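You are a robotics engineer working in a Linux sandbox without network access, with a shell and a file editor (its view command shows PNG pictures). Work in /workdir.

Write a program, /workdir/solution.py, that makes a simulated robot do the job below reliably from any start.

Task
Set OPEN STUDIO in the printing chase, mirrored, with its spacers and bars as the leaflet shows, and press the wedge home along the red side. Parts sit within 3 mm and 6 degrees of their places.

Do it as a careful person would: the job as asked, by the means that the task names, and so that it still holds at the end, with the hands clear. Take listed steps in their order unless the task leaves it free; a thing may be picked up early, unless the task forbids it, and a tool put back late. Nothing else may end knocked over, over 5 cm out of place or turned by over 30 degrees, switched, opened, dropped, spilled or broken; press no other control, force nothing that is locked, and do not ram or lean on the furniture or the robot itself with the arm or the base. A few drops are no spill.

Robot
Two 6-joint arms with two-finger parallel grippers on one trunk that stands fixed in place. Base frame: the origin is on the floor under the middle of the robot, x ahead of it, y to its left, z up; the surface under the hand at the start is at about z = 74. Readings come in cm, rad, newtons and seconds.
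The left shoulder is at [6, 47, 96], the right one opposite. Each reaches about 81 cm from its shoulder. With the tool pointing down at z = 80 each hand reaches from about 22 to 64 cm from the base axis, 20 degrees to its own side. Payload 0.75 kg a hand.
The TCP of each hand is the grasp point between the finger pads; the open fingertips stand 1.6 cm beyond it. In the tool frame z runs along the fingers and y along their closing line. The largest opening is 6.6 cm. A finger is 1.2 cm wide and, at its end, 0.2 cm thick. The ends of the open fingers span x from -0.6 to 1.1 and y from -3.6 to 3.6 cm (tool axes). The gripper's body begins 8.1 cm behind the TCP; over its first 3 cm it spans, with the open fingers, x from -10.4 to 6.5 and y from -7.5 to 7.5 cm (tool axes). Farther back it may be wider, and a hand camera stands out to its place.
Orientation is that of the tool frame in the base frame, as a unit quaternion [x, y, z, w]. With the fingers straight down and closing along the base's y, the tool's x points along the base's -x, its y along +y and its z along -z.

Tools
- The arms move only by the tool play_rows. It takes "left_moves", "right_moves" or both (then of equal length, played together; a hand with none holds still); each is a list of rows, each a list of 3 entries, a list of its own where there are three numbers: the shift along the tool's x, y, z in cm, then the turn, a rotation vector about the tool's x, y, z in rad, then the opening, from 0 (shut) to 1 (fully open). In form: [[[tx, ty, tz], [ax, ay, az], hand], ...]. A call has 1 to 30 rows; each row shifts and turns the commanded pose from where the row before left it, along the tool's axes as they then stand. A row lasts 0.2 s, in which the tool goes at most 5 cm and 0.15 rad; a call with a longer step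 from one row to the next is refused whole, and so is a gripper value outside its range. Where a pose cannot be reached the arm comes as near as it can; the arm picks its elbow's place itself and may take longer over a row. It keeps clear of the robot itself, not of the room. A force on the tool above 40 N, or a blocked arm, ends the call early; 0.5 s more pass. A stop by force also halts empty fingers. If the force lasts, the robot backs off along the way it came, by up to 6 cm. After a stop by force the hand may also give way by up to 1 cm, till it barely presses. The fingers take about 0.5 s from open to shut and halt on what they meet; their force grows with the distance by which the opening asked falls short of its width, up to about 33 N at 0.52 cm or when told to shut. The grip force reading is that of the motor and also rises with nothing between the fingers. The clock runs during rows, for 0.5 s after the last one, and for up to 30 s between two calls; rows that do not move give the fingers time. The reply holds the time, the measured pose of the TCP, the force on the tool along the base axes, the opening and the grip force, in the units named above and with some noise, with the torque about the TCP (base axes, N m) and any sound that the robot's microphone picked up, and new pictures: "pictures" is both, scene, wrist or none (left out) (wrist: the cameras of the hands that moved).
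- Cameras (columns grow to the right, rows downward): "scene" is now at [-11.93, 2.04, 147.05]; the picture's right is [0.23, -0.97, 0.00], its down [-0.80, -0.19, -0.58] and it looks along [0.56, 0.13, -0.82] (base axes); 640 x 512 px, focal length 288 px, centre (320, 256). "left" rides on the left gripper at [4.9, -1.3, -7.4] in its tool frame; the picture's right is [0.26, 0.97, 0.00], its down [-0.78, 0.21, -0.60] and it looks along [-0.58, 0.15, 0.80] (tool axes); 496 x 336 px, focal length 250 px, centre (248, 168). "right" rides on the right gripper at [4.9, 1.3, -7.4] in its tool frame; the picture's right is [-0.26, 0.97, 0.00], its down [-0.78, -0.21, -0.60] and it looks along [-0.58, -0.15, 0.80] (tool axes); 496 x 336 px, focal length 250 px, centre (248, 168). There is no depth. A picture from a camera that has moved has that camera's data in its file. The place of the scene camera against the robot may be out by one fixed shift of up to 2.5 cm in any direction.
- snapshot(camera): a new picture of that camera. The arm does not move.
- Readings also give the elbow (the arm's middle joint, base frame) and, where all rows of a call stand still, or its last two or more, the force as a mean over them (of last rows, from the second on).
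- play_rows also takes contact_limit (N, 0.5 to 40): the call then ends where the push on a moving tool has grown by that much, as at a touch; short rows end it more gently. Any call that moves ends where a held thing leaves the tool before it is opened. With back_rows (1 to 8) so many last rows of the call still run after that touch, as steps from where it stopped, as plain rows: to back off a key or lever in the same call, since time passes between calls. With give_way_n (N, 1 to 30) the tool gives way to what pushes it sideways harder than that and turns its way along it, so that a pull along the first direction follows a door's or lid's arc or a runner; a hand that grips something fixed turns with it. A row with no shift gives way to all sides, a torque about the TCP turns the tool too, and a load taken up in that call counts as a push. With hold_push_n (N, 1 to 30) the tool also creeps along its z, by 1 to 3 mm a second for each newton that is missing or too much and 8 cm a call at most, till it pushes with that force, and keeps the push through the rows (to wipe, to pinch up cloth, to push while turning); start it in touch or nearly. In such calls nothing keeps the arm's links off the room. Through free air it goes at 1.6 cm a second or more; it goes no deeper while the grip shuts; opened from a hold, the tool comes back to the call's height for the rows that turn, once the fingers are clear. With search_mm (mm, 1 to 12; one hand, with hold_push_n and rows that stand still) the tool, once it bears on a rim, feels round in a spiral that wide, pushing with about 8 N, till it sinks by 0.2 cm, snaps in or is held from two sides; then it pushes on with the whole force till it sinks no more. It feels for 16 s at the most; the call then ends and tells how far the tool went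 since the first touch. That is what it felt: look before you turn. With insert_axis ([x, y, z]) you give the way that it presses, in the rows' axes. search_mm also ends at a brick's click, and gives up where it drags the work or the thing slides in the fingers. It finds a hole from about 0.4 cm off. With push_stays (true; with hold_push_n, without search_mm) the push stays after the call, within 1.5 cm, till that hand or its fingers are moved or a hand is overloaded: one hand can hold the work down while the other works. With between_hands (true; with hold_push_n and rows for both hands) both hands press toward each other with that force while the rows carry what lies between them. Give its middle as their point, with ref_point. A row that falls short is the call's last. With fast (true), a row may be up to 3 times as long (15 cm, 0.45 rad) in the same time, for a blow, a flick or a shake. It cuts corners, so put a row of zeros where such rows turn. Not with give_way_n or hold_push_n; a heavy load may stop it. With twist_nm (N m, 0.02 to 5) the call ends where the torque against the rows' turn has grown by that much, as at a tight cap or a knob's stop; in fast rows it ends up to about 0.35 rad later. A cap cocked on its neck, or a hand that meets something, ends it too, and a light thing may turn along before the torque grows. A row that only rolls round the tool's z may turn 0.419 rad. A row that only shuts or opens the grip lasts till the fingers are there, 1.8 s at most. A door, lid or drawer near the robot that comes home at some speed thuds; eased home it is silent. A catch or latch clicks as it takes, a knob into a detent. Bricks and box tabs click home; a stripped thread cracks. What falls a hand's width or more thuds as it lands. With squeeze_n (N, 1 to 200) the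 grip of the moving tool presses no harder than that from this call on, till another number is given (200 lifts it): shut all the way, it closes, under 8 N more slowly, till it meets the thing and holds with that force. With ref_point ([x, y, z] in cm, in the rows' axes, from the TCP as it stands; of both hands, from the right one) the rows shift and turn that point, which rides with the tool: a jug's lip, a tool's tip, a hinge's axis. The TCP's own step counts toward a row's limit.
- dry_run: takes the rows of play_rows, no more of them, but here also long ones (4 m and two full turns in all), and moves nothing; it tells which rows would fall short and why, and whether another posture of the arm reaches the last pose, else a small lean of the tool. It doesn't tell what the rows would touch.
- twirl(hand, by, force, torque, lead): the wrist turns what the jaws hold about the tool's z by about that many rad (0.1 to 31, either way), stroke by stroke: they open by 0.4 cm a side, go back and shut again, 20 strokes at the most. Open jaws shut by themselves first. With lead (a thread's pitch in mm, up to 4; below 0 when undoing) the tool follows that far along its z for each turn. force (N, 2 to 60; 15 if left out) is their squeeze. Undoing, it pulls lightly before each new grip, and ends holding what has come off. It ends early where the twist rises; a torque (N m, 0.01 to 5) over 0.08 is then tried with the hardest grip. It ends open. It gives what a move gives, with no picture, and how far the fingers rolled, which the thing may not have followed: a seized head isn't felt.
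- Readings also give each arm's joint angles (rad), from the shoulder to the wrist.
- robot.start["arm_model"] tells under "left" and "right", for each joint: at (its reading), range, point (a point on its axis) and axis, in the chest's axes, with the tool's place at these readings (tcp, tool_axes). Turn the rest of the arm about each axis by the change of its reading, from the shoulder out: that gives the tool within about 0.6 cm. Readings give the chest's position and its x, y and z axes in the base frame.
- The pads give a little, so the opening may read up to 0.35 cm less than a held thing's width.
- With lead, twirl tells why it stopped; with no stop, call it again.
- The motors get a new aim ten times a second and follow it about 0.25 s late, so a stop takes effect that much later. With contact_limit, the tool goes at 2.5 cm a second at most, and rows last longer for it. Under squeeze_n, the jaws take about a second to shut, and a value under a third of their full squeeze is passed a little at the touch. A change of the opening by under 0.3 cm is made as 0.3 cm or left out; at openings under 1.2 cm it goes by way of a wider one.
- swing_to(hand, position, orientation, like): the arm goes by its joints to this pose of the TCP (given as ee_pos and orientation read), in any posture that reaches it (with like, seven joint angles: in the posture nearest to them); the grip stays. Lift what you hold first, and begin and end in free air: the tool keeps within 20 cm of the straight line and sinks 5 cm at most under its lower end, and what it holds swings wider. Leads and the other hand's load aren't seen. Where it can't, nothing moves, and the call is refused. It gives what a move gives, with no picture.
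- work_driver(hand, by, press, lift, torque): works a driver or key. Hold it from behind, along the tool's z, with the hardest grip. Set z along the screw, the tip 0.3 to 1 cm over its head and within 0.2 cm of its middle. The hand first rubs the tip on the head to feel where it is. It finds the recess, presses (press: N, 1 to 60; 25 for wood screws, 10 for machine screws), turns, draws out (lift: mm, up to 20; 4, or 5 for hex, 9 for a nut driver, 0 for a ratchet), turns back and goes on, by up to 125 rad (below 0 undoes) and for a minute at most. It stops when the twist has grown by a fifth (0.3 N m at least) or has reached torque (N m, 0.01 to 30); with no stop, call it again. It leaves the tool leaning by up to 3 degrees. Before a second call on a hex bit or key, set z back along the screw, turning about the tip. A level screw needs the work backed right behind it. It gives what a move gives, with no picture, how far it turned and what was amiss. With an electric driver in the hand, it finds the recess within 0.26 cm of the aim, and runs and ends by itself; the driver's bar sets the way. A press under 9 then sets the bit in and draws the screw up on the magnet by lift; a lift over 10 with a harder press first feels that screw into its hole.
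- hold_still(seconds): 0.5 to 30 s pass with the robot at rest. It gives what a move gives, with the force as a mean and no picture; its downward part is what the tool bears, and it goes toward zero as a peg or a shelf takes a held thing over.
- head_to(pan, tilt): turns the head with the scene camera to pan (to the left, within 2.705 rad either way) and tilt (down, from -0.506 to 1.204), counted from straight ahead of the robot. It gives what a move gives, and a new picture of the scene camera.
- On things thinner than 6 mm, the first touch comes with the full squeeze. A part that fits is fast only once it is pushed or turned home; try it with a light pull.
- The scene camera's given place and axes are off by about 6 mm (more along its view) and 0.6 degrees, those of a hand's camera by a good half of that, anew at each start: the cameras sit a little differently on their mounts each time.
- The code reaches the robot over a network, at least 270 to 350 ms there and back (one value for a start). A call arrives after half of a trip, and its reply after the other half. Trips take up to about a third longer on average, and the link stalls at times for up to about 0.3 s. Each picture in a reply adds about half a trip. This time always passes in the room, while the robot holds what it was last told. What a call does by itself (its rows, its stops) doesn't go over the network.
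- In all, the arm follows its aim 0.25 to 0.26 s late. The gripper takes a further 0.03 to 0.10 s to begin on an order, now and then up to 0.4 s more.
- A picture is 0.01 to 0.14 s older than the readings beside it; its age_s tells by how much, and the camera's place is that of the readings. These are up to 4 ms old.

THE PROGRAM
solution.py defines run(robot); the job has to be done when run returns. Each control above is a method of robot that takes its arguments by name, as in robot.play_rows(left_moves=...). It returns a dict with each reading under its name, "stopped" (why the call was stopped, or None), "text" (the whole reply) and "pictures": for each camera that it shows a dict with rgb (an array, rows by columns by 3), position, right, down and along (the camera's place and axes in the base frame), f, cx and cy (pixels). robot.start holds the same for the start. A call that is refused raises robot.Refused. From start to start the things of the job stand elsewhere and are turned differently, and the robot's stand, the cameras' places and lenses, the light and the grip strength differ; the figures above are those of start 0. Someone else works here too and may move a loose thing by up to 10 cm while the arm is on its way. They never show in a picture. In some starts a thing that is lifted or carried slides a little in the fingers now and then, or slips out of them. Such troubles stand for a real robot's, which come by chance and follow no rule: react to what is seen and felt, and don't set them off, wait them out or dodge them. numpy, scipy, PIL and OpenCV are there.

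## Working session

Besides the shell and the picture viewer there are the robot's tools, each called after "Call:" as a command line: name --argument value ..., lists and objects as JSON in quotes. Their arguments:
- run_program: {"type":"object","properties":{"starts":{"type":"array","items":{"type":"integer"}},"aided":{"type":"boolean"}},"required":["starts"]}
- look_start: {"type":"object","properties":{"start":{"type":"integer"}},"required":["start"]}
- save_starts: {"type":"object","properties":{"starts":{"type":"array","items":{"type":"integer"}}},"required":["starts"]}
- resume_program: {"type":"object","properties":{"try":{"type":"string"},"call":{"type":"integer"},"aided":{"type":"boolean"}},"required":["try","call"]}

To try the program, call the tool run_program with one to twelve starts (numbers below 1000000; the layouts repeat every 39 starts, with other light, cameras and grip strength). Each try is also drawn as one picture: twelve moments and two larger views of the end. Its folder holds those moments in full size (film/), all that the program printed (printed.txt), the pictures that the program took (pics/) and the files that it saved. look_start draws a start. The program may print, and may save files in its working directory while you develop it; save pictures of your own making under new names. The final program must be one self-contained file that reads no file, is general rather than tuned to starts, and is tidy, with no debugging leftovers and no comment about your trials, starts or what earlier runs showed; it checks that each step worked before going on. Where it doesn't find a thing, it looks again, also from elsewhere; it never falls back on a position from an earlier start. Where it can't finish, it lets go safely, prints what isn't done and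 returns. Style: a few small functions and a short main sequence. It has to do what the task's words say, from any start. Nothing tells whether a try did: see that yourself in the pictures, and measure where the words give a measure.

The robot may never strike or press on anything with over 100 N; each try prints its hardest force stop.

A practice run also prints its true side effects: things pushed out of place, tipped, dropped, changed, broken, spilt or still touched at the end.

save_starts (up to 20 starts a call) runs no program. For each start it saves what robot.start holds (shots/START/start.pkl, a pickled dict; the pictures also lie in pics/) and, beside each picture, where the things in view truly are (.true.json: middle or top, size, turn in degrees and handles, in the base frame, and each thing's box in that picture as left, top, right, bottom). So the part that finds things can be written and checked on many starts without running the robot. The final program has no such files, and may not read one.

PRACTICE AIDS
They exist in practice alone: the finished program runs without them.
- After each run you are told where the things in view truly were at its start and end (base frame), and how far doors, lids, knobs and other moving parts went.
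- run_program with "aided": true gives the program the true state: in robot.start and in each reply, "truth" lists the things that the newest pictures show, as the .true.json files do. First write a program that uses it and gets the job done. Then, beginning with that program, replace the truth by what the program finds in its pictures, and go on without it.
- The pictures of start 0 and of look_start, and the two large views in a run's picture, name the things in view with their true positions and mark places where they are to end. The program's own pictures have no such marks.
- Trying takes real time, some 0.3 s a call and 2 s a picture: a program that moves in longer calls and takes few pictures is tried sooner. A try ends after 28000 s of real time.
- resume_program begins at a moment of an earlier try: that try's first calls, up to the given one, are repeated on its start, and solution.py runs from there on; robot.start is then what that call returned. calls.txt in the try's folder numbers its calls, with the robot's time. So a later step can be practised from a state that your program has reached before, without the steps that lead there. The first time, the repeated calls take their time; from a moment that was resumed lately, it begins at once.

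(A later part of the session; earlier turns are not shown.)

```bash
cd /workdir && cat src/p4_world.py
```

```text
# ---------------------------------------------------------------- the world: arm errors and things in one filter

STOCK = dict.fromkeys(SHAPES, 1) | {"O": 2, "spacer": 2, "bar": 2}
SURE = 0.88                                                 # belief that leaves no doubt of what a thing is
SLOTS = 32                                                  # things that the filter has room for
LETTERS = tuple("OPENSTUDI")
PARTS = ("spacer", "bar", "wedge")
BOARDS = ("letter board", "bar board")
FLAT_KINDS = ("chase", "leaflet", *BOARDS)
ARM_ERRORS = np.repeat([0.045, 0.01, 0.6, 0.01, 0.3, 0.012, 0.12, 0.005], [6, 4, 3, 3, 3, 3, 3, 3])
SLID = np.array([0.3, 0.3, 0.002, 0.0002, 0.0002, 0.05])    # deviations of a thing that was pushed on its base
TUMBLED = np.array([0.4, 0.4, 0.3, 0.15, 0.15, 0.15])       # and of one that may have tipped as well


class Thing:
    def __init__(self, kind, pose, slot):
        self.kind, self.pose, self.slot = kind, pose, slot
        self.cells = slice(56 + 6 * slot, 62 + 6 * slot)
        self.flat = kind in FLAT_KINDS      # known to lie flat on what is under it
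        self.seen = -1                      # number of the last picture that showed it
        self.misses = 0                     # pictures since then that should have shown it
        self.sightings = 0
        self.rating = 0                     # the best belief that a picture gave it
        self.detail = 0                     # pixels a cm in the best picture that told what it is
        self.held = self.placed = self.inspected = self.gauged = self.staged = self.cramped = self.pressed = False

    @property
    def shape(self):
        return SHAPES[self.kind]

    @property
    def sure(self):
        confirmed = self.rating > SURE and not self.misses and (self.inspected or not self.fallen)
        return self.held or self.kind == "leaflet" or confirmed

    @property
    def fallen(self):
        return self.shape.colour_at(self.pose) == "brown"

    @property
    def upright(self):
        return self.pose[2, 2] > 0.75

    @property
    def position(self):
        return self.pose[:3, 3]


class World:
    """A Kalman filter over the errors of both arms (28 numbers each) and the poses of all things."""

    def __init__(self, robot):
        self.errors, self.things, self.count = np.zeros(56), [], 0
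        self.covariance = np.diag(np.r_[ARM_ERRORS, ARM_ERRORS, np.zeros(6 * SLOTS)] ** 2)
        self.home = None                    # where the chase stood
        self.forme = []                     # the parts in the chase, in the order of setting
        self.snapped = False                # whether the wedge was heard to go home
        self.focus = None                   # the thing that was last to be moved aside
        self.hands = [Hand(robot, self, name) for name in SIDES]

    @property
    def chase(self):
        return self.all("chase")[0]

    def lacks(self, kind):
        return len([thing for thing in self.all(kind) if thing.sure]) < STOCK[kind]

    def shown(self, kind):
        """Whether the last picture showed a thing of this kind."""
        return any(thing.seen == self.count for thing in self.all(kind))

    def all(self, kind):
        """The things of a kind, the surest first."""
        things = [thing for thing in self.things if thing.kind == kind]
        return sorted(things, key=lambda thing: (thing.misses, not thing.sure, -thing.rating))

    def loose(self):
        """The parts that are still to be set."""
        return [thing for thing in self.things if thing.kind in LETTERS + PARTS and not thing.placed]

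    def in_chase(self, thing):
        return (np.abs(apply(inv(self.chase.pose), thing.position)[:2]) < INNER + 1.5).all()

    def placed(self, *without):
        return [(thing.shape, thing.pose) for thing in self.things if thing not in without]

    def add(self, kind, pose, deviations):
        slot = min(set(range(len(self.things) + 1)) - {thing.slot for thing in self.things})
        self.things.append(Thing(kind, pose, slot))
        self.reset(self.things[-1], pose, deviations)
        return self.things[-1]

    def reset(self, thing, pose, deviations):
        thing.pose = max(pose @ thing.shape.alike, key=lambda pose: round(pose[2, 2], 3))
        thing.flat, thing.misses, thing.sightings = thing.kind in FLAT_KINDS, 0, 0
        self.covariance[thing.cells] = self.covariance[:, thing.cells] = 0
        self.loosen(thing, deviations)

    def lodge(self, thing, seat):
        """A part has been put at about this pose in the chase, and shares the chase's uncertainty from now on."""
        chase, tie = self.chase, np.eye(len(self.covariance))
        poses = chase.pose @ seat @ thing.shape.alike
        thing.pose = min(poses, key=lambda pose: norm(twist_between(thing.pose, pose)[3:]))
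        thing.flat, thing.placed, thing.misses = True, True, 0
        tie[thing.cells] = lever(thing.position - chase.position) @ tie[chase.cells]
        self.covariance = tie @ self.covariance @ tie.T
        self.loosen(thing, (0.2, 0.2, 0.04, 0.004, 0.004, 0.1 / thing.shape.radius))

    def loosen(self, thing, deviations):
        self.covariance[thing.cells, thing.cells] += np.diag(np.square(deviations))

    def slide_chase(self, pose, deviation):
        """The chase has been pushed to about this pose, with all that is in it."""
        chase, slopes = self.chase, np.zeros((len(self.covariance), 6))
        motion = pose @ inv(chase.pose)
        for thing in self.things:
            if thing is chase or thing.placed:
                thing.pose = motion @ thing.pose
                slopes[thing.cells] = lever(thing.position - pose[:3, 3]) * SLID * (1, 1, 0, 0, 0, 0.5) * deviation / 0.3
                self.loosen(thing, SLID * 0.3 * thing.placed)
        self.covariance += slopes @ slopes.T

    def correct(self, slopes, residual, noise):
        gain = self.covariance @ slopes.T @ inv(slopes @ self.covariance @ slopes.T + noise)
        keep, step = np.eye(len(gain)) - gain @ slopes, gain @ residual
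        self.covariance = keep @ self.covariance @ keep.T + gain @ noise @ gain.T
        self.errors += step[:56]
        for thing in self.things:
            thing.pose = nudged(thing.pose, step[thing.cells])

    def drift(self, hand, travel):
        """Let the part of an arm's error that no model explains change with the joints' travel."""
        cells, kept = slice(hand.cells.stop - 6, hand.cells.stop), np.exp(-travel - 0.01)
        self.errors[cells] *= kept
        self.covariance[cells] *= kept
        self.covariance[:, cells] *= kept
        self.covariance[cells, cells] += np.diag(ARM_ERRORS[-6:] ** 2) * (1 - kept ** 2)

    def view_slopes(self, hand, thing):
        """How a thing's pose, as the hand's camera sees it, depends on the state; and its covariance."""
        slopes = np.zeros((6, len(self.covariance)))
        slopes[:, thing.cells] = np.eye(6)
        slopes[:, hand.cells] = -lever(thing.position - hand.pose[:3, 3]) @ hand.error_slopes()
        return slopes, slopes @ self.covariance @ slopes.T + 1e-9 * np.eye(6)

    def absorb(self, hand, picture, thing, match, rating):
        """Take a match into the filter.  A thing that is not where it was has been moved."""
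        slopes, spread = self.view_slopes(hand, thing)
        noise = inv(match.weight + np.diag([0.1, 0.1, 0.1, 1, 1, 1]))
        pose = min(match.pose @ thing.shape.alike, key=lambda pose: norm(twist_between(thing.pose, pose)[3:]))
        residual = twist_between(thing.pose, pose) + noise @ match.pull
        noise = noise * np.interp(match.score, (0.5, 0.8), (9, 1)) + np.diag(np.repeat([0.02, 0.003], 3) ** 2)
        if thing.kind in FLAT_KINDS[1:]:        # their outlines are too often hidden to be trusted far
            noise = noise + np.diag([0.4, 0.4, 3, 0.3, 0.3, 0.03]) ** 2
        surprise = residual @ inv(spread + noise) @ residual
        if surprise > 25:
            slide = np.abs(residual) * (SLID > 0.01)
            thing.flat &= thing.kind in FLAT_KINDS or residual @ inv(spread + noise + np.diag(slide ** 2)) @ residual < 25
            self.loosen(thing, slide if thing.flat else np.abs(residual) + TUMBLED)
        note("absorb", thing, match, rating, surprise)
        self.correct(slopes, residual, noise)
        thing.seen, thing.misses, thing.sightings = self.count, 0, thing.sightings + 1
        thing.rating = max(thing.rating, rating)
        self.flatten(thing)
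        picture.pose = hand.pose @ hand.mount

    def ground(self, position):
        """Height of what a part at this position would lie on."""
        for thing in self.things:
            inside = np.abs(apply(inv(thing.pose), position)[:2])
            if thing.kind == "chase" and (inside < INNER).all():
                return thing.position[2] + FLOOR
            if thing.kind in BOARDS and (inside < thing.shape.half[:2]).all():
                return TABLE + MAT_HEIGHT
        return TABLE

    def flatten(self, thing):
        """Once a thing is clearly lying flat, hold its height and tilt to that."""
        level = levelled(thing.pose)
        level[2, 3] = self.ground(thing.position) + thing.shape.height(level)
        residual, slopes = twist_between(thing.pose, level)[2:5], np.eye(len(self.covariance))[thing.cells][2:5]
        spread = slopes @ self.covariance @ slopes.T + np.diag([0.06, 0.006, 0.006]) ** 2
        sure = thing.sightings > 1 and (spread.diagonal() < (0.04, 0.002, 0.002)).all()
        if sure and not thing.flat and residual @ inv(spread) @ residual < 9:
            self.correct(slopes, residual, np.diag([0.03, 0.002, 0.002]) ** 2)
            thing.flat = True

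    def expected(self, hand, picture, thing):
        """Match of a known thing where it should be, with its belief and the share of it in view."""
        others, distance = self.placed(thing), norm(thing.position - picture.eye)
        in_view = picture.sees(apply(thing.pose, thing.shape.corners * 0.9), Solids(others)).mean()
        spread = self.view_slopes(hand, thing)[1]
        blur = np.sqrt(spread.diagonal() @ np.repeat([1, thing.shape.radius ** 2], 3)) * picture.focal / distance
        if blur > 30 + thing.shape.radius or (thing.shape.radius < 4 and (in_view < 0.3 or distance > 40)):
            return None, 0, 0
        match = fit(picture, thing.shape, thing.pose, spread, others, search=blur > 3)
        if match.count < (45 if thing.kind == "chase" else 25 if thing.kind in BOARDS else 14):
            return None, 0, 0
        return match, belief(picture, thing.shape, match, others), in_view

    def track(self, hand, picture, thing):
        """Look for a known thing where it should be, then a little farther round."""
        (match, rating, in_view), others = self.expected(hand, picture, thing), self.placed(thing)
        if match is None:
            return
        if rating < 0.75 and in_view > 0.45 and thing.kind not in FLAT_KINDS[1:]:
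            spread = self.view_slopes(hand, thing)[1] + np.diag((SLID * 1.5 if thing.flat else TUMBLED) ** 2)
            second = fit(picture, thing.shape, thing.pose, spread, others)
            better = belief(picture, thing.shape, second, others)
            if better > max(rating + 0.12, 0.7) and not (thing.placed and sticks_in(thing.shape, second.pose, others)):
                match, rating = second, better
        if thing.kind not in FLAT_KINDS and not thing.placed and rating > 0.3:
            match, rating = self.reread(picture, thing, match, rating)
        known = thing.rating > SURE and match.count > 30 and match.score > (0.62 if thing.kind == "chase" else 0.7)
        if known or (rating > 0.62 and match.score > 0.5):
            self.absorb(hand, picture, thing, match, rating)
        elif in_view > 0.8 and norm(thing.position - picture.eye) < 32 and thing.kind not in FLAT_KINDS[1:]:
            thing.misses += 1
        note("track", thing, match, rating, in_view)

    def reread(self, picture, thing, match, rating):
        """Let the most detailed picture so far decide what a thing is and which way round it lies."""
        others = self.placed(thing)
        detail = detail_of(picture, thing.shape, match.pose, others)
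        if detail > thing.detail:
            better, kind, other = recognise(picture, thing.kind, match.pose, others, search=False)
            if better > 0.74:
                thing.detail = detail
                turned = min(norm(twist_between(match.pose, pose)[3:]) for pose in other.pose @ thing.shape.alike) > 1
                if kind != thing.kind or turned:
                    note("reread", thing, kind, other, rating, better, detail)
                    thing.kind = kind
                    self.reset(thing, other.pose, TUMBLED * 3)
                    return other, better
        return match, rating

    def examine(self, thing, first, second):
        """Tell from pictures from two sides whether a part in the chase lies flat or is perched on an edge."""
        shape, level, others = thing.shape, levelled(thing.pose), self.placed(thing)
        level[2, 3] = self.chase.position[2] + FLOOR + shape.height(level)

        def weigh(pose, lift, tilt):
            spread, scores = np.diag([0.25, 0.25, lift, tilt, tilt, 0.1 / shape.radius]) ** 2, []
            for picture in (first, second, first):
                match = fit(picture, shape, pose, spread, others, search=len(scores) < 2)
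                pose, scores = match.pose, scores + [match.score]
                spread = inv(inv(spread) + match.weight) + np.diag(np.repeat([0.05, 0.005], 3)) ** 2
            return np.mean(scores[1:]), pose
        sides = [(level[:3, axis] * sign, 2 * shape.half[axis]) for axis in (0, 1) for sign in (1, -1)]
        perches = [nudged(level, np.r_[rise / 2 * Z, np.cross(way, Z) * min(rise / length, 0.6)])
                   for way, length in sides for rise in (0.7, 1.3)]
        flat, _ = weigh(level, 0.06, 0.01)
        perched, pose = max((weigh(pose, 0.1, 0.1 / shape.radius) for pose in perches), key=FIRST)
        note("!examine", thing, flat, perched, twist_between(level, pose))
        if perched > flat + 0.1:
            self.reset(thing, pose, TUMBLED * 0.5)
        thing.misses = 2 * (max(flat, perched) < 0.62)

    def observe(self, hand, picture):
        """Track all known things in a picture, the best landmarks first, and forget the false ones."""
        def worth(thing):
            match, rating, _ = self.expected(hand, picture, thing)
            return 0 if match is None or thing.kind in FLAT_KINDS[1:] else min(rating, match.score) * match.count ** 0.15
        due = [thing for thing in (self.things if hand.oriented else self.all("chase"))
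               if not thing.held and thing.seen < self.count]
        for thing in sorted(due, key=worth, reverse=True):
            self.track(hand, picture, thing)
        if sum(thing.placed and thing.seen == self.count for thing in self.things) > 1:
            self.chase.seen = self.count        # it also shows by the parts in it
        self.things = [thing for thing in self.things
                       if thing.misses < 1 + 2 * (thing.rating > SURE) or thing.placed or thing is self.chase]

    def discover(self, hand, picture, spots):
        """Check spots against the picture, and take in the things that they turn out to be."""
        camera = picture.pose
        found = [recognise(picture, kind, pose, self.trusted(kind)) for _, kind, pose in spots
                 if not self.taken(picture, kind, pose)]
        for rating, kind, match in sorted(found, key=lambda result: -result[0]):
            match.pose = picture.pose @ inv(camera) @ match.pose
            plain = in_plain_view(picture, SHAPES[kind], match) and not self.taken(picture, kind, match.pose)
            note("found" if plain else "unfit", kind, match, rating)
            if plain and rating > (0.62 if kind in BOARDS else SURE if kind == "chase" else 0.74):
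                self.adopt(hand, picture, kind, match, rating)

    def trusted(self, kind):
        """Shapes and poses of the things that a new find of this kind must not clash with."""
        return [(thing.shape, thing.pose) for thing in self.things
                if thing.sure and not kind == thing.kind in FLAT_KINDS]

    def taken(self, picture, kind, pose):
        """Whether a thing of this kind at this pose would stick in others, or is explained by them."""
        core, eye = apply(pose, grid(*[(-0.6, 0, 0.6)] * 3) * SHAPES[kind].half), picture.eye
        if kind in FLAT_KINDS:
            flat = [(thing.shape, thing.pose) for thing in self.things if kind != thing.kind in FLAT_KINDS]
            return (Solids(flat).distance(core) < 0.9).mean() > 0.1
        behind, others = eye + (core - eye) * (TABLE + 0.9 - eye[2]) / (core[:, 2:] - eye[2]), self.trusted(kind)
        return Solids(others).hide(eye, behind).mean() > 0.65 or sticks_in(SHAPES[kind], pose, others)

    def adopt(self, hand, picture, kind, match, rating):
        """A find takes the place of a doubtful thing there, or of a lost one of its kind, or is a new one."""
        pose, deviations, shape = match.pose, TUMBLED * 3, SHAPES[kind]
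        if kind in FLAT_KINDS:
            pose, deviations = shift(*pose[:2, 3], TABLE + shape.half[2]) @ turn(Z, heading(pose)), SLID * 15
        if kind == "chase" and self.shown(kind):
            return
        rivals = [thing for thing in self.things if kind == thing.kind in BOARDS
                  or not (thing.sure or thing.kind in FLAT_KINDS or kind in FLAT_KINDS)
                  and Solids([(shape, pose)]).distance(apply(thing.pose, thing.shape.corners * 0.4)).min() < 0.3]
        if any(thing.rating > rating and not thing.misses for thing in rivals):
            return
        self.things = [thing for thing in self.things if thing not in rivals]
        lost = [thing for thing in self.all(kind) if thing.misses or kind in FLAT_KINDS]
        if not lost and len(self.things) == SLOTS:
            return
        thing = lost[-1] if lost else self.add(kind, pose, deviations)
        if kind == "chase" and self.forme:
            self.slide_chase(pose, 1.5)
        elif kind not in FLAT_KINDS or norm(twist_between(thing.pose, pose) * (1, 1, 1, 9, 9, 9)) > 6:
            thing.placed = thing.gauged = thing.inspected = thing.staged = False
            thing.detail = detail_of(picture, shape, match.pose, self.placed(thing))
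            self.reset(thing, pose, deviations)
        self.absorb(hand, picture, thing, match, rating)


def detail_of(picture, shape, pose, others):
    """Pixels a cm on a thing's top, or on a letter's face or foot; less if that is seen aslant or in part."""
    sight, up = picture.eye - pose[:3, 3], Z if shape.glyph is None else pose[:3, 2]
    top = apply(pose, grid(*[(-0.9, 0, 0.9)] * 3) * shape.half)
    shown = picture.sees(top[np.argsort(-top[:, 2])[:9]], Solids(others)).mean()
    return picture.focal * abs(sight @ up) / (sight @ sight) * shown ** 2


def sticks_in(shape, pose, others):
    core = apply(pose, grid(*[(-0.6, 0, 0.6)] * 3) * shape.half)
    return (Solids(others).distance(core + 0.3 * Z) < 0).mean() > 0.15


def levelled(pose):
    """The pose turned by the least angle that stands one of its axes upright."""
    axis = pose[:3, np.abs(pose[2, :3]).argmax()]
    spin = np.cross(axis * np.sign(axis[2]), Z)
    return nudged(pose, np.r_[0, 0, 0, spin * np.arcsin(min(norm(spin), 1)) / (norm(spin) + 1e-12)])


def in_plain_view(picture, shape, match):
    """Whether a find lies on the table and enough of it shows to tell what it is."""
    foot = match.pose[2, 3] - shape.height(match.pose) - TABLE
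    level = np.abs(match.pose[2, :3]).max() > (0.93 if shape.colour_at(match.pose) == "brown" else 0.75)
    shown = picture.sees(apply(match.pose, grid(*[(-0.9, 0, 0.9)] * 3) * shape.half), Solids([])).mean()
    return shown > (0.5 if shape.colour == "grey" else 0.7) and (shape.radius > 8 or (-1 < foot < 1.9 and level))
```

```bash
cd /workdir && cat src/p6_survey.py && cat show.py calls.py
```

```text
# ---------------------------------------------------------------- finding the things

TOPPLED = [turn(axis, angle) for axis in (Y, X) for angle in (np.pi / 2, -np.pi / 2)] + [turn(Y, np.pi)]


def look(world, point, distance, bearing=(-0.3, 0, 1), hands=None):
    """Have the nearest hand that can do so take a picture of a point; gives the hand and the picture."""
    point = np.array(point, float)
    for hand in hands or sorted(world.hands, key=lambda hand: norm(point - shoulder(hand.side)) - 12 * hand.out):
        pose = hand.aim(point, distance, np.array(bearing, float))
        if pose is not None:
            hand.make_way()
            hand.opening = 0 if hand.held else OPENING
            try:
                hand.travel(pose)
            except NoWay:
                continue
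            return hand, hand.see()
    return None, None


def scan(hand, picture, centre, kinds, toppled=False):
    """Take in all things of the given kinds that show round a point of a picture."""
    world = hand.world
    if any(kind in LETTER_WIDTH for kind in kinds):
        world.discover(hand, picture, spot_letters(picture, centre, 16))
    for kind in kinds:
        rests = TOPPLED * toppled if kind in LETTER_WIDTH else [UPRIGHT]
        rests = rests + {"wedge": TOPPLED[2:3], "spacer": TOPPLED[2:3] * toppled}.get(kind, [])
        for rest in rests * (world.lacks(kind) or kind in FLAT_KINDS):
            world.discover(hand, picture, spot_boxes(picture, kind, rest, centre, 26 if kind in FLAT_KINDS else 18))


def follow_forme(world, picture, around):
    """Find a chase that is too full to show its outline by the letters that are set in it."""
    spots, letters = spot_letters(picture, around, 16), [thing for thing in world.forme if thing.kind in LETTERS]

    def support(motion):
        return sum(kind == thing.kind and norm(apply(motion, thing.position)[:2] - pose[:2, 3]) < 1.2
                   for _, kind, pose in spots for thing in letters)
    motions = [shift(*pose[:2, 3], 0) @ turn(Z, heading(pose @ flip) - heading(thing.pose)) @ shift(-thing.position * (1, 1, 0))
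               for _, kind, pose in spots for thing in letters if kind == thing.kind for flip in thing.shape.alike]
    motion = max(motions, key=support, default=None)
    if motions and support(motion) >= max(3, len(letters) / 2):
        world.slide_chase(motion @ world.chase.pose, 1)


def find_chase(world, hand, around):
    """Find the chase from high up, so that this hand learns where it is in relation to it."""
    for offset in sorted(grid((0, -9, 7), (0, -12, 12), (0,)), key=norm):
        _, picture = look(world, around + offset, 36, (-0.45, -0.1 * hand.side, 1), [hand])
        if picture and not world.shown("chase"):
            follow_forme(world, picture, around + offset)
            scan(hand, picture, around + offset, ["chase"])
            world.observe(hand, picture)
        if picture and world.shown("chase"):
            hand.oriented = True
            return world.chase
    raise Trouble(f"the {hand.name} hand does not find the chase")


def inspect(world, thing, bearing):
    """Look closely at a doubtful find; at a fallen letter from the side that shows its face or its foot."""
    thing.inspected, side = True, thing.pose[:3, 2] * (1, 1, 0)
    look(world, thing.position, 12 + 1.5 * thing.shape.radius, Z - side * np.sign(side[0]) if thing.fallen else bearing)


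def search(world, kinds, around):
    """Look over the table, from a place outward and from several sides, till none of the kinds is lacking."""
    sweeps = (((0, 0), (-0.3, 0, 1)), ((6, 6), (-0.1, 0.5, 1)), ((0, 6), (-0.1, -0.5, 1)), ((6, 0), (0.2, 0, 1)))
    stations = [(norm(point - around) + 14 * k, point, bearing, k > 0) for k, (offset, bearing) in enumerate(sweeps)
                for point in world.home[:3, 3] + grid(range(-17, 15, 10), range(-36, 48, 12), (0,)) + (*offset, 0)]
    stations = [(0, around, (-0.3, 0, 1), False)] + sorted(stations, key=lambda station: station[0])
    for _, point, bearing, toppled in stations[:60]:
        hand, picture = look(world, point, 24, bearing)
        if picture:
            scan(hand, picture, point, kinds, toppled or sum(world.lacks(kind) for kind in kinds) == 1)
        for thing in world.things[:]:
            if thing.kind in kinds and world.lacks(thing.kind) and not (thing.sure or thing.misses or thing.inspected):
                inspect(world, thing, bearing)
        if not any(world.lacks(kind) for kind in kinds):
            return
    raise Trouble("not found: " + ", ".join(kind for kind in kinds if world.lacks(kind)))


def survey(world):
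    """Find the chase with both hands, then the boards beside it and everything that goes into it."""
    for hand in world.hands:
        if not hand.mounts:
            hand.see()
    for hand, board, kinds in zip(world.hands, BOARDS, (LETTERS, PARTS)):
        known = world.all("chase")
        chase = find_chase(world, hand, known[0].position if known else np.array([49, 8, TABLE]))
        if not world.all("leaflet"):
            behind = shift(chase.position + (15, 0, 14)) @ turn(Z, -np.pi / 2)
            world.add("leaflet", behind, [2.5, 2.5, 0.01, 0.001, 0.001, 0.04])
        middle = chase.position - 21 * hand.side * Y
        for point, distance in ((middle - 2 * X, 34), (chase.position, 24), (middle - 2 * X, 27)):
            _, picture = look(world, point, distance, (-0.45, -0.2 * hand.side, 1), [hand])
            if picture and not any(thing.sure for thing in world.all(board)):
                scan(hand, picture, middle, [board])
        world.home = chase.pose
        search(world, kinds, middle)
    world.home = world.chase.pose
    return True
"""show.py run calls [scale] [cols] [raw]"""
from off import *
r=Run(sys.argv[1]);c=eval(sys.argv[2]);c=[min(r.snaps,key=lambda k:abs(k-x)) for x in c]
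tile([r.overlay(k,float(sys.argv[3]) if len(sys.argv)>3 else 1,len(sys.argv)>5) for k in c],int(sys.argv[4]) if len(sys.argv)>4 else 3,'v/a.png')
"""calls.py run a b : compact list of calls"""
import sys,pickle,numpy as np
np.set_printoptions(precision=2,suppress=True,linewidth=200)
C=pickle.load(open(f'/workdir/runs/{sys.argv[1]}/rec.pkl','rb'))
for k in range(int(sys.argv[2]),min(int(sys.argv[3])+1,len(C))):
    n,kw,r=C[k];h='left' if 'left_moves' in kw else 'right';m=kw.get(h+'_moves',[])
    print(k,h[0],len(m),'sum',np.sum([x[0] for x in m],0),'op%.2f'%(m[-1][2]*6.6),'pos',np.array(r[h+'_ee_pos']),'F',np.array(r[h+'_wrist_force']),'w',r[h+'_width'],r[h+'_finger_force'],'PIC'*bool(r['pictures']),r['stopped'] or '',{a:b for a,b in r.items() if 'sound' in a or 'hear' in a or 'reach' in a} or '',{a:b for a,b in kw.items() if 'moves' not in a and a!='pictures'} or '')
```

```bash
cd /workdir && grep -n 'spacer' runs/040_start33/log.txt | head -70
```

```text
279:  40 unfit spacer [s0.91 n38 (33.48,-16.66,75.28 y96.4 t10.3)] 0.96
280:  40 found spacer [s0.70 n26 (37.55,-7.71,75.39 y86.5 t4.8)] 0.76
281:  40 absorb spacer#16 [s0.70 n26 (37.55,-7.71,75.39 y86.5 t4.8)] 0.76 0.01
282:  40 found spacer [s0.43 n27 (57.49,-25.65,75.11 y1.2 t12.1)] 0.71
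283:  40 found spacer [s0.46 n54 (36.32,-27.85,75.38 y90.6 t2.4)] 0.52
284:  40 found spacer [s0.36 n34 (37.16,-4.61,75.07 y96.9 t31.5)] 0.47
285:  40 found spacer [s0.40 n24 (37.20,-3.26,75.28 y114.8 t3.6)] 0.38
309:  42 track spacer#16 [s0.37 n37 (37.73,-6.55,74.06 y88.8 t9.0)] 0.41 0.75
324:  44 unfit spacer [s0.58 n37 (30.92,-23.25,74.35 y47.9 t13.0)] 0.79
325:  44 found spacer [s0.59 n35 (47.05,-27.54,76.37 y92.1 t16.2)] 0.55
326:  44 found spacer [s0.42 n28 (45.49,-7.75,75.23 y89.7 t6.7)] 0.50
327:  44 found spacer [s0.38 n30 (46.33,-7.19,75.25 y177.6 t1.7)] 0.48
328:  44 unfit spacer [s0.38 n21 (42.77,-7.70,75.23 y88.9 t4.7)] 0.43
329:  44 found spacer [s0.38 n42 (37.71,-27.73,75.44 y86.4 t13.8)] 0.37
330:  44 unfit spacer [s0.75 n26 (33.57,-17.13,75.69 y5.4 t87.1)] 0.87
331:  44 unfit spacer [s0.50 n30 (31.72,-23.23,76.07 y132.7 t87.8)] 0.72
332:  44 unfit spacer [s0.38 n31 (32.32,-23.79,76.19 y48.3 t90.3)] 0.65
333:  44 found spacer [s0.65 n20 (43.09,-27.47,76.14 y87.8 t84.5)] 0.48
334:  44 found spacer [s0.39 n24 (45.99,-27.21,76.09 y177.6 t84.2)] 0.43
343:  46 track spacer#16 [s0.51 n21 (37.62,-7.24,74.88 y86.6 t6.2)] 0.54 0.62
346:  46 found spacer [s0.91 n39 (33.69,-16.51,74.82 y95.5 t10.6)] 0.96
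347:  46 absorb spacer#20 [s0.91 n39 (33.69,-16.51,74.82 y95.5 t10.6)] 0.96 0.00
348:  46 found spacer [s1.00 n27 (30.91,-23.48,74.63 y48.9 t2.5)] 0.94
349:  46 absorb spacer#21 [s1.00 n27 (30.91,-23.48,74.63 y48.9 t2.5)] 0.94 0.10
350:  46 found spacer [s0.50 n22 (36.84,-7.03,75.02 y175.1 t12.5)] 0.56
351:  46 unfit spacer [s0.48 n27 (36.34,-27.93,74.99 y92.2 t8.9)] 0.54
352:  46 found spacer [s0.50 n24 (37.64,-7.63,75.11 y81.9 t8.8)] 0.52
353:  46 unfit spacer [s0.52 n33 (32.32,-17.26,76.01 y7.8 t88.3)] 0.75
354:  46 found spacer [s0.40 n30 (34.73,-27.29,76.29 y178.7 t87.4)] 0.50
361:  49 absorb spacer#20 [s0.89 n37 (33.61,-16.67,75.32 y93.6 t15.3)] 0.94 17.31
362:  49 track spacer#20 [s0.89 n37 (33.61,-16.67,75.32 y93.6 t15.3)] 0.94 0.62
365:  49 track spacer#16 [s0.50 n28 (37.65,-6.82,74.45 y88.1 t9.9)] 0.53 0.75
371:  49 !stage spacer#16 (37.54,-7.67,75.42 y86.4 t5.0) right 4.75 (25.00,-1.33,74.95 y41.3 t0.0)
372:  51 absorb spacer#20 [s0.87 n91 (33.63,-16.74,75.22 y92.5 t17.4)] 0.93 12.98
373:  51 track spacer#20 [s0.87 n91 (33.63,-16.74,75.22 y92.5 t17.4)] 0.93 1.00
380:  51 track spacer#16 [s0.29 n42 (37.76,-6.61,74.10 y89.4 t6.5)] 0.26 0.75
385:  51 !trouble the spacer is not where it was
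392:  53 absorb spacer#20 [s0.92 n37 (33.60,-16.71,75.36 y92.4 t16.8)] 0.96 2.79
393:  53 track spacer#20 [s0.92 n37 (33.60,-16.71,75.36 y92.4 t16.8)] 0.96 0.88
396:  53 absorb spacer#16 [s0.52 n38 (37.60,-8.03,75.77 y90.1 t31.4)] 0.71 17.14
397:  53 track spacer#16 [s0.52 n38 (37.60,-8.03,75.77 y90.1 t31.4)] 0.71 0.75
403:  53 !stage spacer#16 (37.42,-8.00,76.17 y86.0 t14.9) right 0.61 (25.00,-1.33,74.95 y40.8 t0.0)
418:  56 track spacer#16 [s0.35 n51 (37.47,-7.93,76.29 y87.0 t13.3)] 0.19 0.75
422:  56 !trouble the spacer is not where it was
425:  58 absorb spacer#20 [s0.96 n44 (33.64,-16.70,75.27 y92.4 t17.0)] 0.98 2.90
426:  58 track spacer#20 [s0.96 n44 (33.64,-16.70,75.27 y92.4 t17.0)] 0.98 1.00
435:  58 absorb spacer#16 [s0.51 n40 (37.71,-7.91,76.06 y87.0 t34.2)] 0.74 16.72
436:  58 track spacer#16 [s0.51 n40 (37.71,-7.91,76.06 y87.0 t34.2)] 0.74 0.75
437:  58 absorb spacer#21 [s0.83 n24 (30.82,-23.44,74.89 y49.3 t1.8)] 0.90 1.47
438:  58 track spacer#21 [s0.83 n24 (30.82,-23.44,74.89 y49.3 t1.8)] 0.90 0.50
445:  58 !stage spacer#16 (37.48,-7.96,76.21 y86.6 t19.1) right 0.60 (25.00,-1.33,74.95 y41.4 t0.0)
458:  60 track spacer#16 [s0.49 n49 (37.59,-7.88,76.39 y87.5 t18.9)] 0.56 0.75
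462:  60 !trouble the spacer is not where it was
467:  62 absorb spacer#20 [s0.90 n44 (33.62,-16.71,75.29 y92.3 t17.1)] 0.95 2.99
468:  62 track spacer#20 [s0.90 n44 (33.62,-16.71,75.29 y92.3 t17.1)] 0.95 1.00
475:  62 absorb spacer#16 [s0.58 n45 (37.71,-7.86,76.16 y84.4 t34.8)] 0.77 18.43
476:  62 track spacer#16 [s0.58 n45 (37.71,-7.86,76.16 y84.4 t34.8)] 0.77 0.75
477:  62 absorb spacer#21 [s0.60 n18 (30.81,-23.47,74.87 y49.5 t0.0)] 0.80 0.39
478:  62 track spacer#21 [s0.60 n18 (30.81,-23.47,74.87 y49.5 t0.0)] 0.80 0.38
487:  62 !stage spacer#16 (37.55,-7.92,76.24 y87.4 t22.9) right 0.59 (25.00,-1.33,74.95 y42.0 t0.0)
500:  64 track spacer#16 [s0.50 n49 (37.59,-7.88,76.34 y87.5 t23.3)] 0.57 0.75
505:  64 !trouble the spacer is not where it was
508:  66 absorb spacer#20 [s0.95 n44 (33.60,-16.71,75.27 y92.2 t17.2)] 0.97 2.67
509:  66 track spacer#20 [s0.95 n44 (33.60,-16.71,75.27 y92.2 t17.2)] 0.97 1.00
518:  66 absorb spacer#21 [s0.66 n22 (30.81,-23.48,74.87 y49.4 t0.0)] 0.83 0.24
519:  66 track spacer#21 [s0.66 n22 (30.81,-23.48,74.87 y49.4 t0.0)] 0.83 0.38
520:  66 absorb spacer#16 [s0.51 n40 (37.72,-7.87,76.20 y86.5 t35.3)] 0.74 8.18
521:  66 track spacer#16 [s0.51 n40 (37.72,-7.87,76.20 y86.5 t35.3)] 0.74 0.75
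530:  66 !stage spacer#16 (37.56,-7.91,76.26 y87.5 t24.5) right 0.59 (25.00,-1.33,74.95 y42.1 t0.0)
545:  68 track spacer#16 [s0.48 n49 (37.53,-7.90,76.32 y87.3 t24.0)] 0.44 0.75
```

```bash
cd /workdir && cat src/p3_vision.py
```

```text
# ---------------------------------------------------------------- fitting shapes to a picture

@dataclass
class Match:
    pose: np.ndarray
    score: float            # share of the visible edges that the picture bears out
    count: int              # edge points in view
    weight: np.ndarray      # information matrix of a twist of the pose
    pull: np.ndarray        # gradient that goes with it


class Picture:
    """A hand camera's picture, with the camera's pose and the pixels that the fingers leave clear."""

    def __init__(self, data, pose):
        self.pose, self.focal = pose, data["f"]
        self.centre = np.array([data["cx"], data["cy"]]) - 0.5
        self.image = cv2.GaussianBlur(np.float32(data["rgb"]), (0, 0), 0.6)
        self.log = np.log(self.image + 20)
        self.clear = np.zeros(self.image.shape[:2], np.float32)
        self.clear[3:-3, 3:-3] = 1
        self.colours, self.slopes = {"light": self.log[..., 0].copy()}, {}

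    @property
    def eye(self):
        return self.pose[:3, 3]

    def project(self, points):
        local = (points - self.eye) @ self.pose[:3, :3]
        return local[..., :2] / np.maximum(local[..., 2:], 0.2) * self.focal + self.centre

    def sample(self, layer, pixels):
        flat = np.float32(np.clip(pixels, -9, 9999))[(None,) * (3 - pixels.ndim)]
        values = cv2.remap(layer, flat, None, cv2.INTER_LINEAR) if flat.size else np.zeros(0)
        return values.reshape(pixels.shape[:-1] + layer.shape[2:])

    def mask_fingers(self, hand_pose, width):
        knuckle = [(x, y, z) for x, z in ((-2, -4), (2.0, -3.8), (2.4, -4.4), (2.7, -7)) for y in (0.6, 2.9)]
        for part in (finger_section(0) + finger_section(8), knuckle):
            for points in both_fingers(part, width):
                hull = cv2.convexHull(np.int32(np.round(self.project(apply(hand_pose, points)))))
                cv2.fillConvexPoly(self.clear, hull, 0)
        self.clear = cv2.erode(self.clear, np.ones((7, 7)))

    def sort_colours(self, table):
        """Rate each pixel for the colours of the things, against the log colour of the table."""
        red, green, blue = np.moveaxis(self.log - table, -1, 0)

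        def ramp(value, low, high):
            return np.float32(np.clip((value - low) / (high - low), 0, 1))
        reddish, grey = ramp(red - green, 0.15, 0.4), ramp(blue - red, 0.1, 0.4) * ramp(red - green, 0.15, 0)
        self.colours |= {"red": reddish, "grey": grey, "frame": grey + 2 * reddish,
                         "steel": 1.3 * ramp(blue, -0.45, 0.65) * ramp(blue - red, 0.05, 0.3),
                         "paper": ramp(blue - red, 0, 0.3),
                         "wood": ramp(red, -0.7, 0.3) * ramp(blue - red, 0.3, 0.1) * ramp(red - green, 0.35, 0.2),
                         "brown": ramp(red - green, 0.07, 0.15) * ramp(red - green, 0.45, 0.3) * ramp(red, -0.9, -0.5),
                         "dark": ramp(red, -0.25, -0.55) * ramp(red - green, 0.45, 0.3)}

    def slope(self, colour, blur):
        """Gradient of a colour's layer, scaled so that a step of one gives one."""
        if (colour, blur) not in self.slopes:
            soft = cv2.GaussianBlur(self.colours[colour], (0, 0), blur)
            self.slopes[colour, blur] = np.dstack(np.gradient(soft)[::-1]) * 2.5 * np.hypot(blur, 1)
        return self.slopes[colour, blur]

    def sees(self, points, solids):
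        """Which points lie in the clear part of the picture with none of the solids in front."""
        seen = self.sample(self.clear, self.project(points)) > 0.99
        seen[seen] = ~solids.hide(self.eye, points[seen])
        return seen


class Solids:
    """The boxes of some shapes at their poses, for tests of sight and of clearance."""

    def __init__(self, placed):
        boxes = [(inv(pose), box) for shape, pose in placed for box in shape.boxes]
        self.frames = np.array([frame for frame, _ in boxes]).reshape(-1, 4, 4)
        self.low, self.high = np.array([box for _, box in boxes]).reshape(-1, 2, 1, 3).swapaxes(0, 1)

    def hide(self, eye, points):
        origin = apply(self.frames, eye[None])
        rays = apply(self.frames, points) - origin + 1e-9
        a, b = (self.low + 0.03 - origin) / rays, (self.high - 0.03 - origin) / rays
        enter, leave = np.minimum(a, b).max(2), np.maximum(a, b).min(2)
        return ((enter < leave) & (enter < 1) & (leave > 0)).any(0)

    def distance(self, points):
        """Distance of each point from the nearest box; below zero inside one."""
        local = apply(self.frames, points)
        beyond = np.maximum(self.low - local, local - self.high)
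        return (norm(np.maximum(beyond, 0), axis=2) + np.minimum(beyond.max(2), 0)).min(0, initial=99)


def edge_points(picture, shape, pose, others, spacing=4):
    """Visible points on a shape's edges, in its own frame, with their edges' directions and tones."""
    sight = apply(inv(pose), picture.eye) - shape.start
    left, right = (sight * shape.left).sum(1), (sight * shape.right).sum(1)
    tone = shape.tone * (right < 0)
    if shape.colour_at(pose) in LIT:
        tone = 1.0 * (shape.left @ pose[2, :3] > 0.7) - (shape.right @ pose[2, :3] > 0.7)
    used = (left > np.maximum(right, 0)) & ((shape.tone >= 0) | (right < 0) | (tone != 0))
    start, span, tone = shape.start[used], (shape.end - shape.start)[used], tone[used]
    length = norm(picture.project(apply(pose, start + span)) - picture.project(apply(pose, start)), axis=1)
    counts = np.where(length > 3, np.clip((length - 2) // spacing, 1, 24), 0).astype(int)
    edge = np.repeat(np.arange(len(counts)), counts)
    along = (np.arange(len(edge)) - (np.cumsum(counts) - counts)[edge] + 1) / (counts[edge] + 1)
    points = start[edge] + along[:, None] * span[edge]
    seen = picture.sees(apply(pose, points), Solids(others + [(shape, pose)]))
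    return points[seen], span[edge][seen], tone[edge][seen]


def edge_pixels(picture, pose, points, spans):
    """Pixels of edge points, and unit normals there that point to the left of the edges."""
    pixels = picture.project(apply(pose, points))
    along = picture.project(apply(pose, points + 0.01 * spans)) - pixels
    return pixels, along[:, ::-1] * (1, -1) / (norm(along, axis=1, keepdims=True) + 1e-9)


def edge_offsets(picture, pixels, normals, tones, reach):
    """Distance along each normal to the likeliest sharp edge in the picture, and that edge's strength."""
    steps = np.arange(-reach - 3.5, reach + 3.6, 0.5)
    line = pixels[:, None] + steps[:, None] * normals[:, None]
    aside = (normals[:, ::-1] * (1.2, -1.2))[:, None]
    profile = sum(picture.sample(picture.image, line + k * aside) for k in (-1, 0, 1)) / 3
    change = profile[:, 2:] - profile[:, :-2]
    slope = norm(change, axis=2) * (change.sum(2) * tones[:, None] >= 0)
    before, peak, after = slope[:, 4:-6], slope[:, 5:-5], slope[:, 6:-4]
    sharpness = peak - np.minimum(slope[:, :-10], slope[:, 10:])
    strength = np.minimum(sharpness / (norm(profile[:, 6:-6], axis=2) + 40) / 0.06, 1)
    strength *= (peak > before) & (peak >= after) & (strength > 0.25)
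    offset = (steps[6:-6] + 0.25 * (before - after) / np.minimum(before - 2 * peak + after, -1e-6)) * (strength > 0)
    best = np.arange(len(pixels)), (strength * np.exp(-1.4 * (offset / reach) ** 2)).argmax(1)
    return offset[best], strength[best]


def edge_jacobian(picture, pose, points, normals):
    """Shift of each edge point along its normal, in pixels, for a twist of the pose."""
    arms = points @ pose[:3, :3].T
    local = (arms + pose[:3, 3] - picture.eye) @ picture.pose[:3, :3]
    slope = np.c_[normals, -(normals * local[:, :2]).sum(1) / local[:, 2]] * picture.focal / local[:, 2:]
    slope = slope @ picture.pose[:3, :3].T
    return np.c_[slope, np.cross(arms, slope)]


def point_shares(spans):
    """Weights for edge points by which the short edges of a long thing have a say, too."""
    shares = 1 / np.sqrt((spans[:, None] == spans).all(2).sum(1))
    return shares / shares.sum()


def outline_rating(picture, shape, poses, points, spans, tones, blur):
    """How well the steps in a shape's colour follow its outline, for each of several poses."""
    normals = np.float32(edge_pixels(picture, poses[0], points, spans)[1] * tones[:, None])
    pixels = np.clip(picture.project(apply(poses, points)) + 0.5, 0, np.array(picture.clear.shape[::-1]) - 1)
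    column, row = np.moveaxis(pixels.astype(int), -1, 0)
    steps = (picture.slope(shape.colour_at(poses[0]), blur)[row, column] * normals).sum(2)
    return np.where(picture.clear[row, column], np.tanh(steps / 0.45), 0.15) @ point_shares(spans)


def outline_points(picture, shape, pose, others):
    points, spans, tones = edge_points(picture, shape, pose, others, 5)
    chosen = np.nonzero(tones)[0]
    chosen = chosen[::1 + len(chosen) // 100]
    return points[chosen], spans[chosen], tones[chosen]


def coarse_search(picture, shape, guess, spread, others):
    """The pose, drawn with the given covariance, whose outline lies best on the picture's colours."""
    root, draws = np.linalg.cholesky(spread), np.zeros((1, 6))
    for scale, count in ((1.2, 900), (0.5, 40), (0.25, 30), (0.12, 30), (0.06, 20)):
        best = nudged(guess, root @ draws[0])
        points, spans, tones = outline_points(picture, shape, best, others)
        if len(points) < 6:
            break
        slopes = edge_jacobian(picture, best, points, edge_pixels(picture, best, points, spans)[1]) @ root
        blur = np.clip(2 ** np.round(np.log2(0.4 * scale * norm(slopes, axis=1).mean())), 1, 8)
        draws = np.r_[draws, np.repeat(draws, count, 0) + RANDOM.normal(0, scale, (count * len(draws), 6))]
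        rating = outline_rating(picture, shape, nudged(guess, draws @ root.T), points, spans, tones, blur)
        draws = draws[np.argsort(0.004 * (draws ** 2).sum(1) - rating)[:10]]
    return nudged(guess, root @ draws[0])


def fit(picture, shape, guess, spread, others=(), search=True, start=None):
    """Fit a shape's edges to the picture, from a guess of its pose with the given covariance.

    A seventh unknown takes up how far blur makes the bright side of each edge swell.
    """
    others, prior = list(others), np.diag([0, 0, 0, 0, 0, 0, 0.3 ** -2])
    prior[:6, :6] = inv(spread)
    pose = coarse_search(picture, shape, guess, spread, others) if search else guess if start is None else start
    for reach in (3, 3, 2, 2):
        points, spans, tones = edge_points(picture, shape, pose, others)
        if len(points) < 8:
            return Match(guess, 0.0, len(points), np.zeros((6, 6)), np.zeros(6))
        pixels, normals = edge_pixels(picture, pose, points, spans)
        offsets, strengths = edge_offsets(picture, pixels, normals, tones * (shape.colour_at(pose) == "light"), reach)
        slopes = np.c_[edge_jacobian(picture, pose, points, normals), tones]
        away, rest = np.r_[twist_between(guess, pose), 0], offsets
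        for _ in range(4):
            trust = strengths / (1 + (rest / (0.3 * reach)) ** 2) * 4 / (1 + len(points) / 60)
            weight = slopes.T @ (slopes * trust[:, None])
            step = np.linalg.solve(weight + prior, slopes.T @ (trust * offsets) - prior @ away)
            rest = offsets - slopes @ step
        pose = nudged(pose, step[:6])
    score = point_shares(spans) @ (np.minimum(2 * strengths, 1) * np.exp(-(rest / 1.1) ** 4))
    weight = weight[:6, :6] - np.outer(weight[6, :6], weight[6, :6]) / (weight[6, 6] + prior[6, 6])
    return Match(pose, score, len(points), weight, slopes[:, :6].T @ (trust * rest))


def glyph_likeness(picture, shape, pose, others=()):
    """Correlation of a letter's face with the picture; None if too little of the face shows."""
    rows, columns = shape.glyph.shape
    cells = grid(np.arange(rows) - (rows - 1) / 2, np.arange(columns) - (columns - 1) / 2)[:, ::-1] * PIXEL
    points, sight = apply(pose, np.c_[cells, np.full(len(cells), FACE)]), picture.eye - pose[:3, 3]
    seen = picture.sees(points, Solids(others))
    if seen.mean() < 0.55 or sight @ pose[:3, 2] < 0.4 * norm(sight):
        return None
    shades = picture.sample(picture.image, picture.project(points[seen]))[:, 0]
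    return np.corrcoef(shades + RANDOM.normal(0, 2, len(shades)), shape.glyph.ravel()[seen])[0, 1]


def colour_likeness(picture, shape, pose, others=()):
    """How much of its colour a thing's visible surface has; fairly much if too little of it shows."""
    steps = (-0.7, -0.35, 0, 0.35, 0.7)
    faces = np.vstack([np.roll(grid(steps, steps, (-1, 1)), k, 1) for k in range(3)])
    colour = {"light": "dark", "frame": "red"}.get(shape.colour_at(pose), shape.colour_at(pose))
    if colour in LIT:
        faces = faces[np.trunc(faces) @ pose[2, :3] > 0.5]
    if shape.colour == "frame":
        faces = grid(steps, (-0.92,), (1,))
    points = apply(pose, faces[(faces[:, 2] < 1) | (shape.glyph is None)] * shape.half)
    points = points[picture.sees(points, Solids(list(others) + [(shape, pose)]))]
    if len(points) < 3 or colour == "paper":
        return 0.7
    return min(picture.sample(picture.colours[colour], picture.project(points)).mean() / 0.45, 1)


def belief(picture, shape, match, others):
    """How well a match is borne out by the edges, the glyph and the colour together, from 0 to 1."""
    outline = outline_points(picture, shape, match.pose, list(others))
    if match.count < 12 or len(outline[0]) < 4:
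        return 0.0
    likeness = None if shape.glyph is None else glyph_likeness(picture, shape, match.pose, others)
    if likeness is not None:
        return min(match.score + 0.15, 2 * likeness - 0.85)
    contrast = min(outline_rating(picture, shape, match.pose[None], *outline, 1)[0] / 0.75, 1)
    colour = colour_likeness(picture, shape, match.pose, others)
    return min((match.score + contrast) * (colour + 1) / 4, 0.6 + match.count / 80)


# ---------------------------------------------------------------- spotting things anywhere in a picture

def top_views(picture, layer, centre, reach, cell, angles):
    """A level square round the centre as seen from above, turned by each angle, with its frame."""
    size = int(2 * reach / cell)
    camera = np.array([[picture.focal, 0, picture.centre[0]], [0, picture.focal, picture.centre[1]], Z])
    for angle in angles:
        frame = shift(centre) @ turn(Z, angle) @ shift(-reach, -reach, 0)
        warp = camera @ (inv(picture.pose) @ frame)[:3, [0, 1, 3]] * (cell, cell, 1)
        yield frame, cv2.warpPerspective(layer, warp, (size, size), flags=cv2.INTER_LINEAR | cv2.WARP_INVERSE_MAP)


def peaks(rating, least, count=12):
    rows, columns = np.nonzero((rating > least) & (rating == cv2.dilate(rating, np.ones((5, 5)))))
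    best = np.argsort(-rating[rows, columns])[:count]
    return zip(rating[rows, columns][best], np.c_[columns, rows][best])


def best_apart(spots, apart, count):
    """The best of the spots (rating, kind, pose), no two of them close together."""
    kept = []
    for spot in sorted(spots, key=lambda spot: -spot[0]):
        if len(kept) < count and all(norm(spot[2][:2, 3] - other[2][:2, 3]) > apart for other in kept):
            kept.append(spot)
    return kept


def spot_letters(picture, centre, reach):
    """Likely upright letters, by the correlation of their faces with top views."""
    spots, layer = [], np.dstack([picture.image[..., 0], picture.colours["dark"] * picture.clear, picture.clear])
    level = (*centre[:2], TABLE + MAT_HEIGHT / 2 + 2 * FACE)
    for frame, view in top_views(picture, layer, level, reach, PIXEL, rad(np.arange(0, 180, 10))):
        dark, clear = (cv2.blur(view[..., k], (15, 21), anchor=(0, 0)) for k in (1, 2))
        shades, gate = view[..., 0].copy(), (dark > 0.08) & (dark < 0.8) & (clear > 0.85)
        for kind in LETTER_WIDTH:
            glyph = SHAPES[kind].glyph
            for flip in range(2 // len(SHAPES[kind].alike)):
                rating = cv2.matchTemplate(shades, np.rot90(glyph, 2 * flip).copy(), cv2.TM_CCOEFF_NORMED)
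                for value, cell in peaks(rating * gate[:len(rating), :rating.shape[1]], 0.5):
                    middle = (cell + (np.array(glyph.shape[::-1]) - 1) / 2) * PIXEL
                    spots.append((value, kind, frame @ shift(*middle, -FACE) @ turn(Z, np.pi * flip)))
    return best_apart(spots, 1.8, 18)


def spot_boxes(picture, kind, rest, centre, reach):
    """Likely places of a box-like thing that rests in a given way, by the steps in its colour round its top."""
    shape, spots = SHAPES[kind], []
    half = np.abs(rest[:3, :3]) @ shape.half
    cell, colour = max(0.17, half[:2].max() / 24), shape.colour_at(rest)
    a, b = np.round(half[:2] / cell).astype(int)
    level = (*centre[:2], TABLE + 2 * half[2] + (MAT_HEIGHT / 2 if shape.radius < 8 else 0))
    layer = np.dstack([picture.colours[colour], picture.clear])
    layer = cv2.GaussianBlur(layer, (0, 0), max(0.3, 0.6 * cell * picture.focal / norm(picture.eye - level)))
    slack = np.ones((2 * int((0.35 if colour in LIT else 0.75) / cell) + 1,) * 2)
    for frame, view in top_views(picture, layer, level, reach, cell, rad(np.arange(0, 180, 5 if a + b > 24 else 10))):
        clear, rating = view[..., 1] > 0.9, 0
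        for axis, window, offset in ((0, (2 * a - 1, 1), b), (1, (1, 2 * b - 1), a)):
            for sign in (1, -1):
                steps = np.where(clear, np.tanh(sign * np.gradient(view[..., 0], axis=axis) / 0.18), 0.2)
                rating += np.roll(cv2.dilate(cv2.blur(steps, window), slack), sign * offset, axis) / 4
        filling = cv2.blur(np.where(clear, view[..., 0], 0.25), (2 * a - 1, 2 * b - 1))
        rating = cv2.GaussianBlur(np.float32(rating * np.minimum(filling / 0.5, 1)), (0, 0), len(slack) / 3)
        spots += [(value, kind, frame @ shift(*(spot * cell), -half[2]) @ rest) for value, spot in peaks(rating, 0.25)]
    return best_apart(spots, 1.0, 3 if shape.radius > 8 else 6)


def spotting_spread(picture, shape, pose):
    """Covariance of a pose that comes from a top view: sure across the line of sight only."""
    sight, spread = pose[:3, 3] - picture.eye, np.zeros((6, 6))
    loose = 0.3 if shape.colour == "grey" else 1
    spread[:3, :3] = np.diag([1, 1, loose ** 4]) * (0.1 + 0.045 * shape.radius) ** 2
    spread[:3, :3] += np.outer(sight, sight) * (0.025 * loose) ** 2
    angles = np.minimum(0.5 / np.maximum(np.roll(shape.half, 1), np.roll(shape.half, 2)), 0.2)
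    squeeze = np.diag([loose, loose, 0.6]) @ pose[:3, :3] * angles
    spread[3:, 3:] = squeeze @ squeeze.T
    return spread


def readings(kind, pose):
    """The kinds and poses that a thing could be mistaken for."""
    shape = SHAPES[kind]
    if shape.glyph is not None and pose[2, 2] > 0.7:
        return [(other, pose @ flip) for other in LETTER_WIDTH
                for flip in (UPRIGHT, HALF_TURN)[:2 // len(SHAPES[other].alike)]]
    if kind == "wedge" and abs(pose[2, 2]) > 0.7:
        return [(kind, pose), (kind, pose @ turn(X, np.pi))]
    if kind in ("chase", "wedge") or shape.glyph is not None:
        return [(kind, pose), (kind, pose @ turn(np.eye(3)[np.abs(pose[2, :3]).argmax()], np.pi))]
    return [(kind, pose)]


def recognise(picture, kind, pose, others, search=True):
    """Fit the likeliest readings of a spot; gives the belief, kind and match of the best one."""
    shape, results = SHAPES[kind], []
    spread = spotting_spread(picture, shape, pose)
    if search:
        pose = fit(picture, shape, pose, spread, others).pose
    choices = readings(kind, pose)
    if len(choices) > 2:
        choices.sort(key=lambda choice: -(glyph_likeness(picture, SHAPES[choice[0]], choice[1], others) or 0))
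    for kind, pose in choices[:3]:
        match = fit(picture, SHAPES[kind], pose, spread, others, search=kind == "chase")
        results.append((belief(picture, SHAPES[kind], match, others), kind, match))
    return max(results, key=lambda result: result[0])
```

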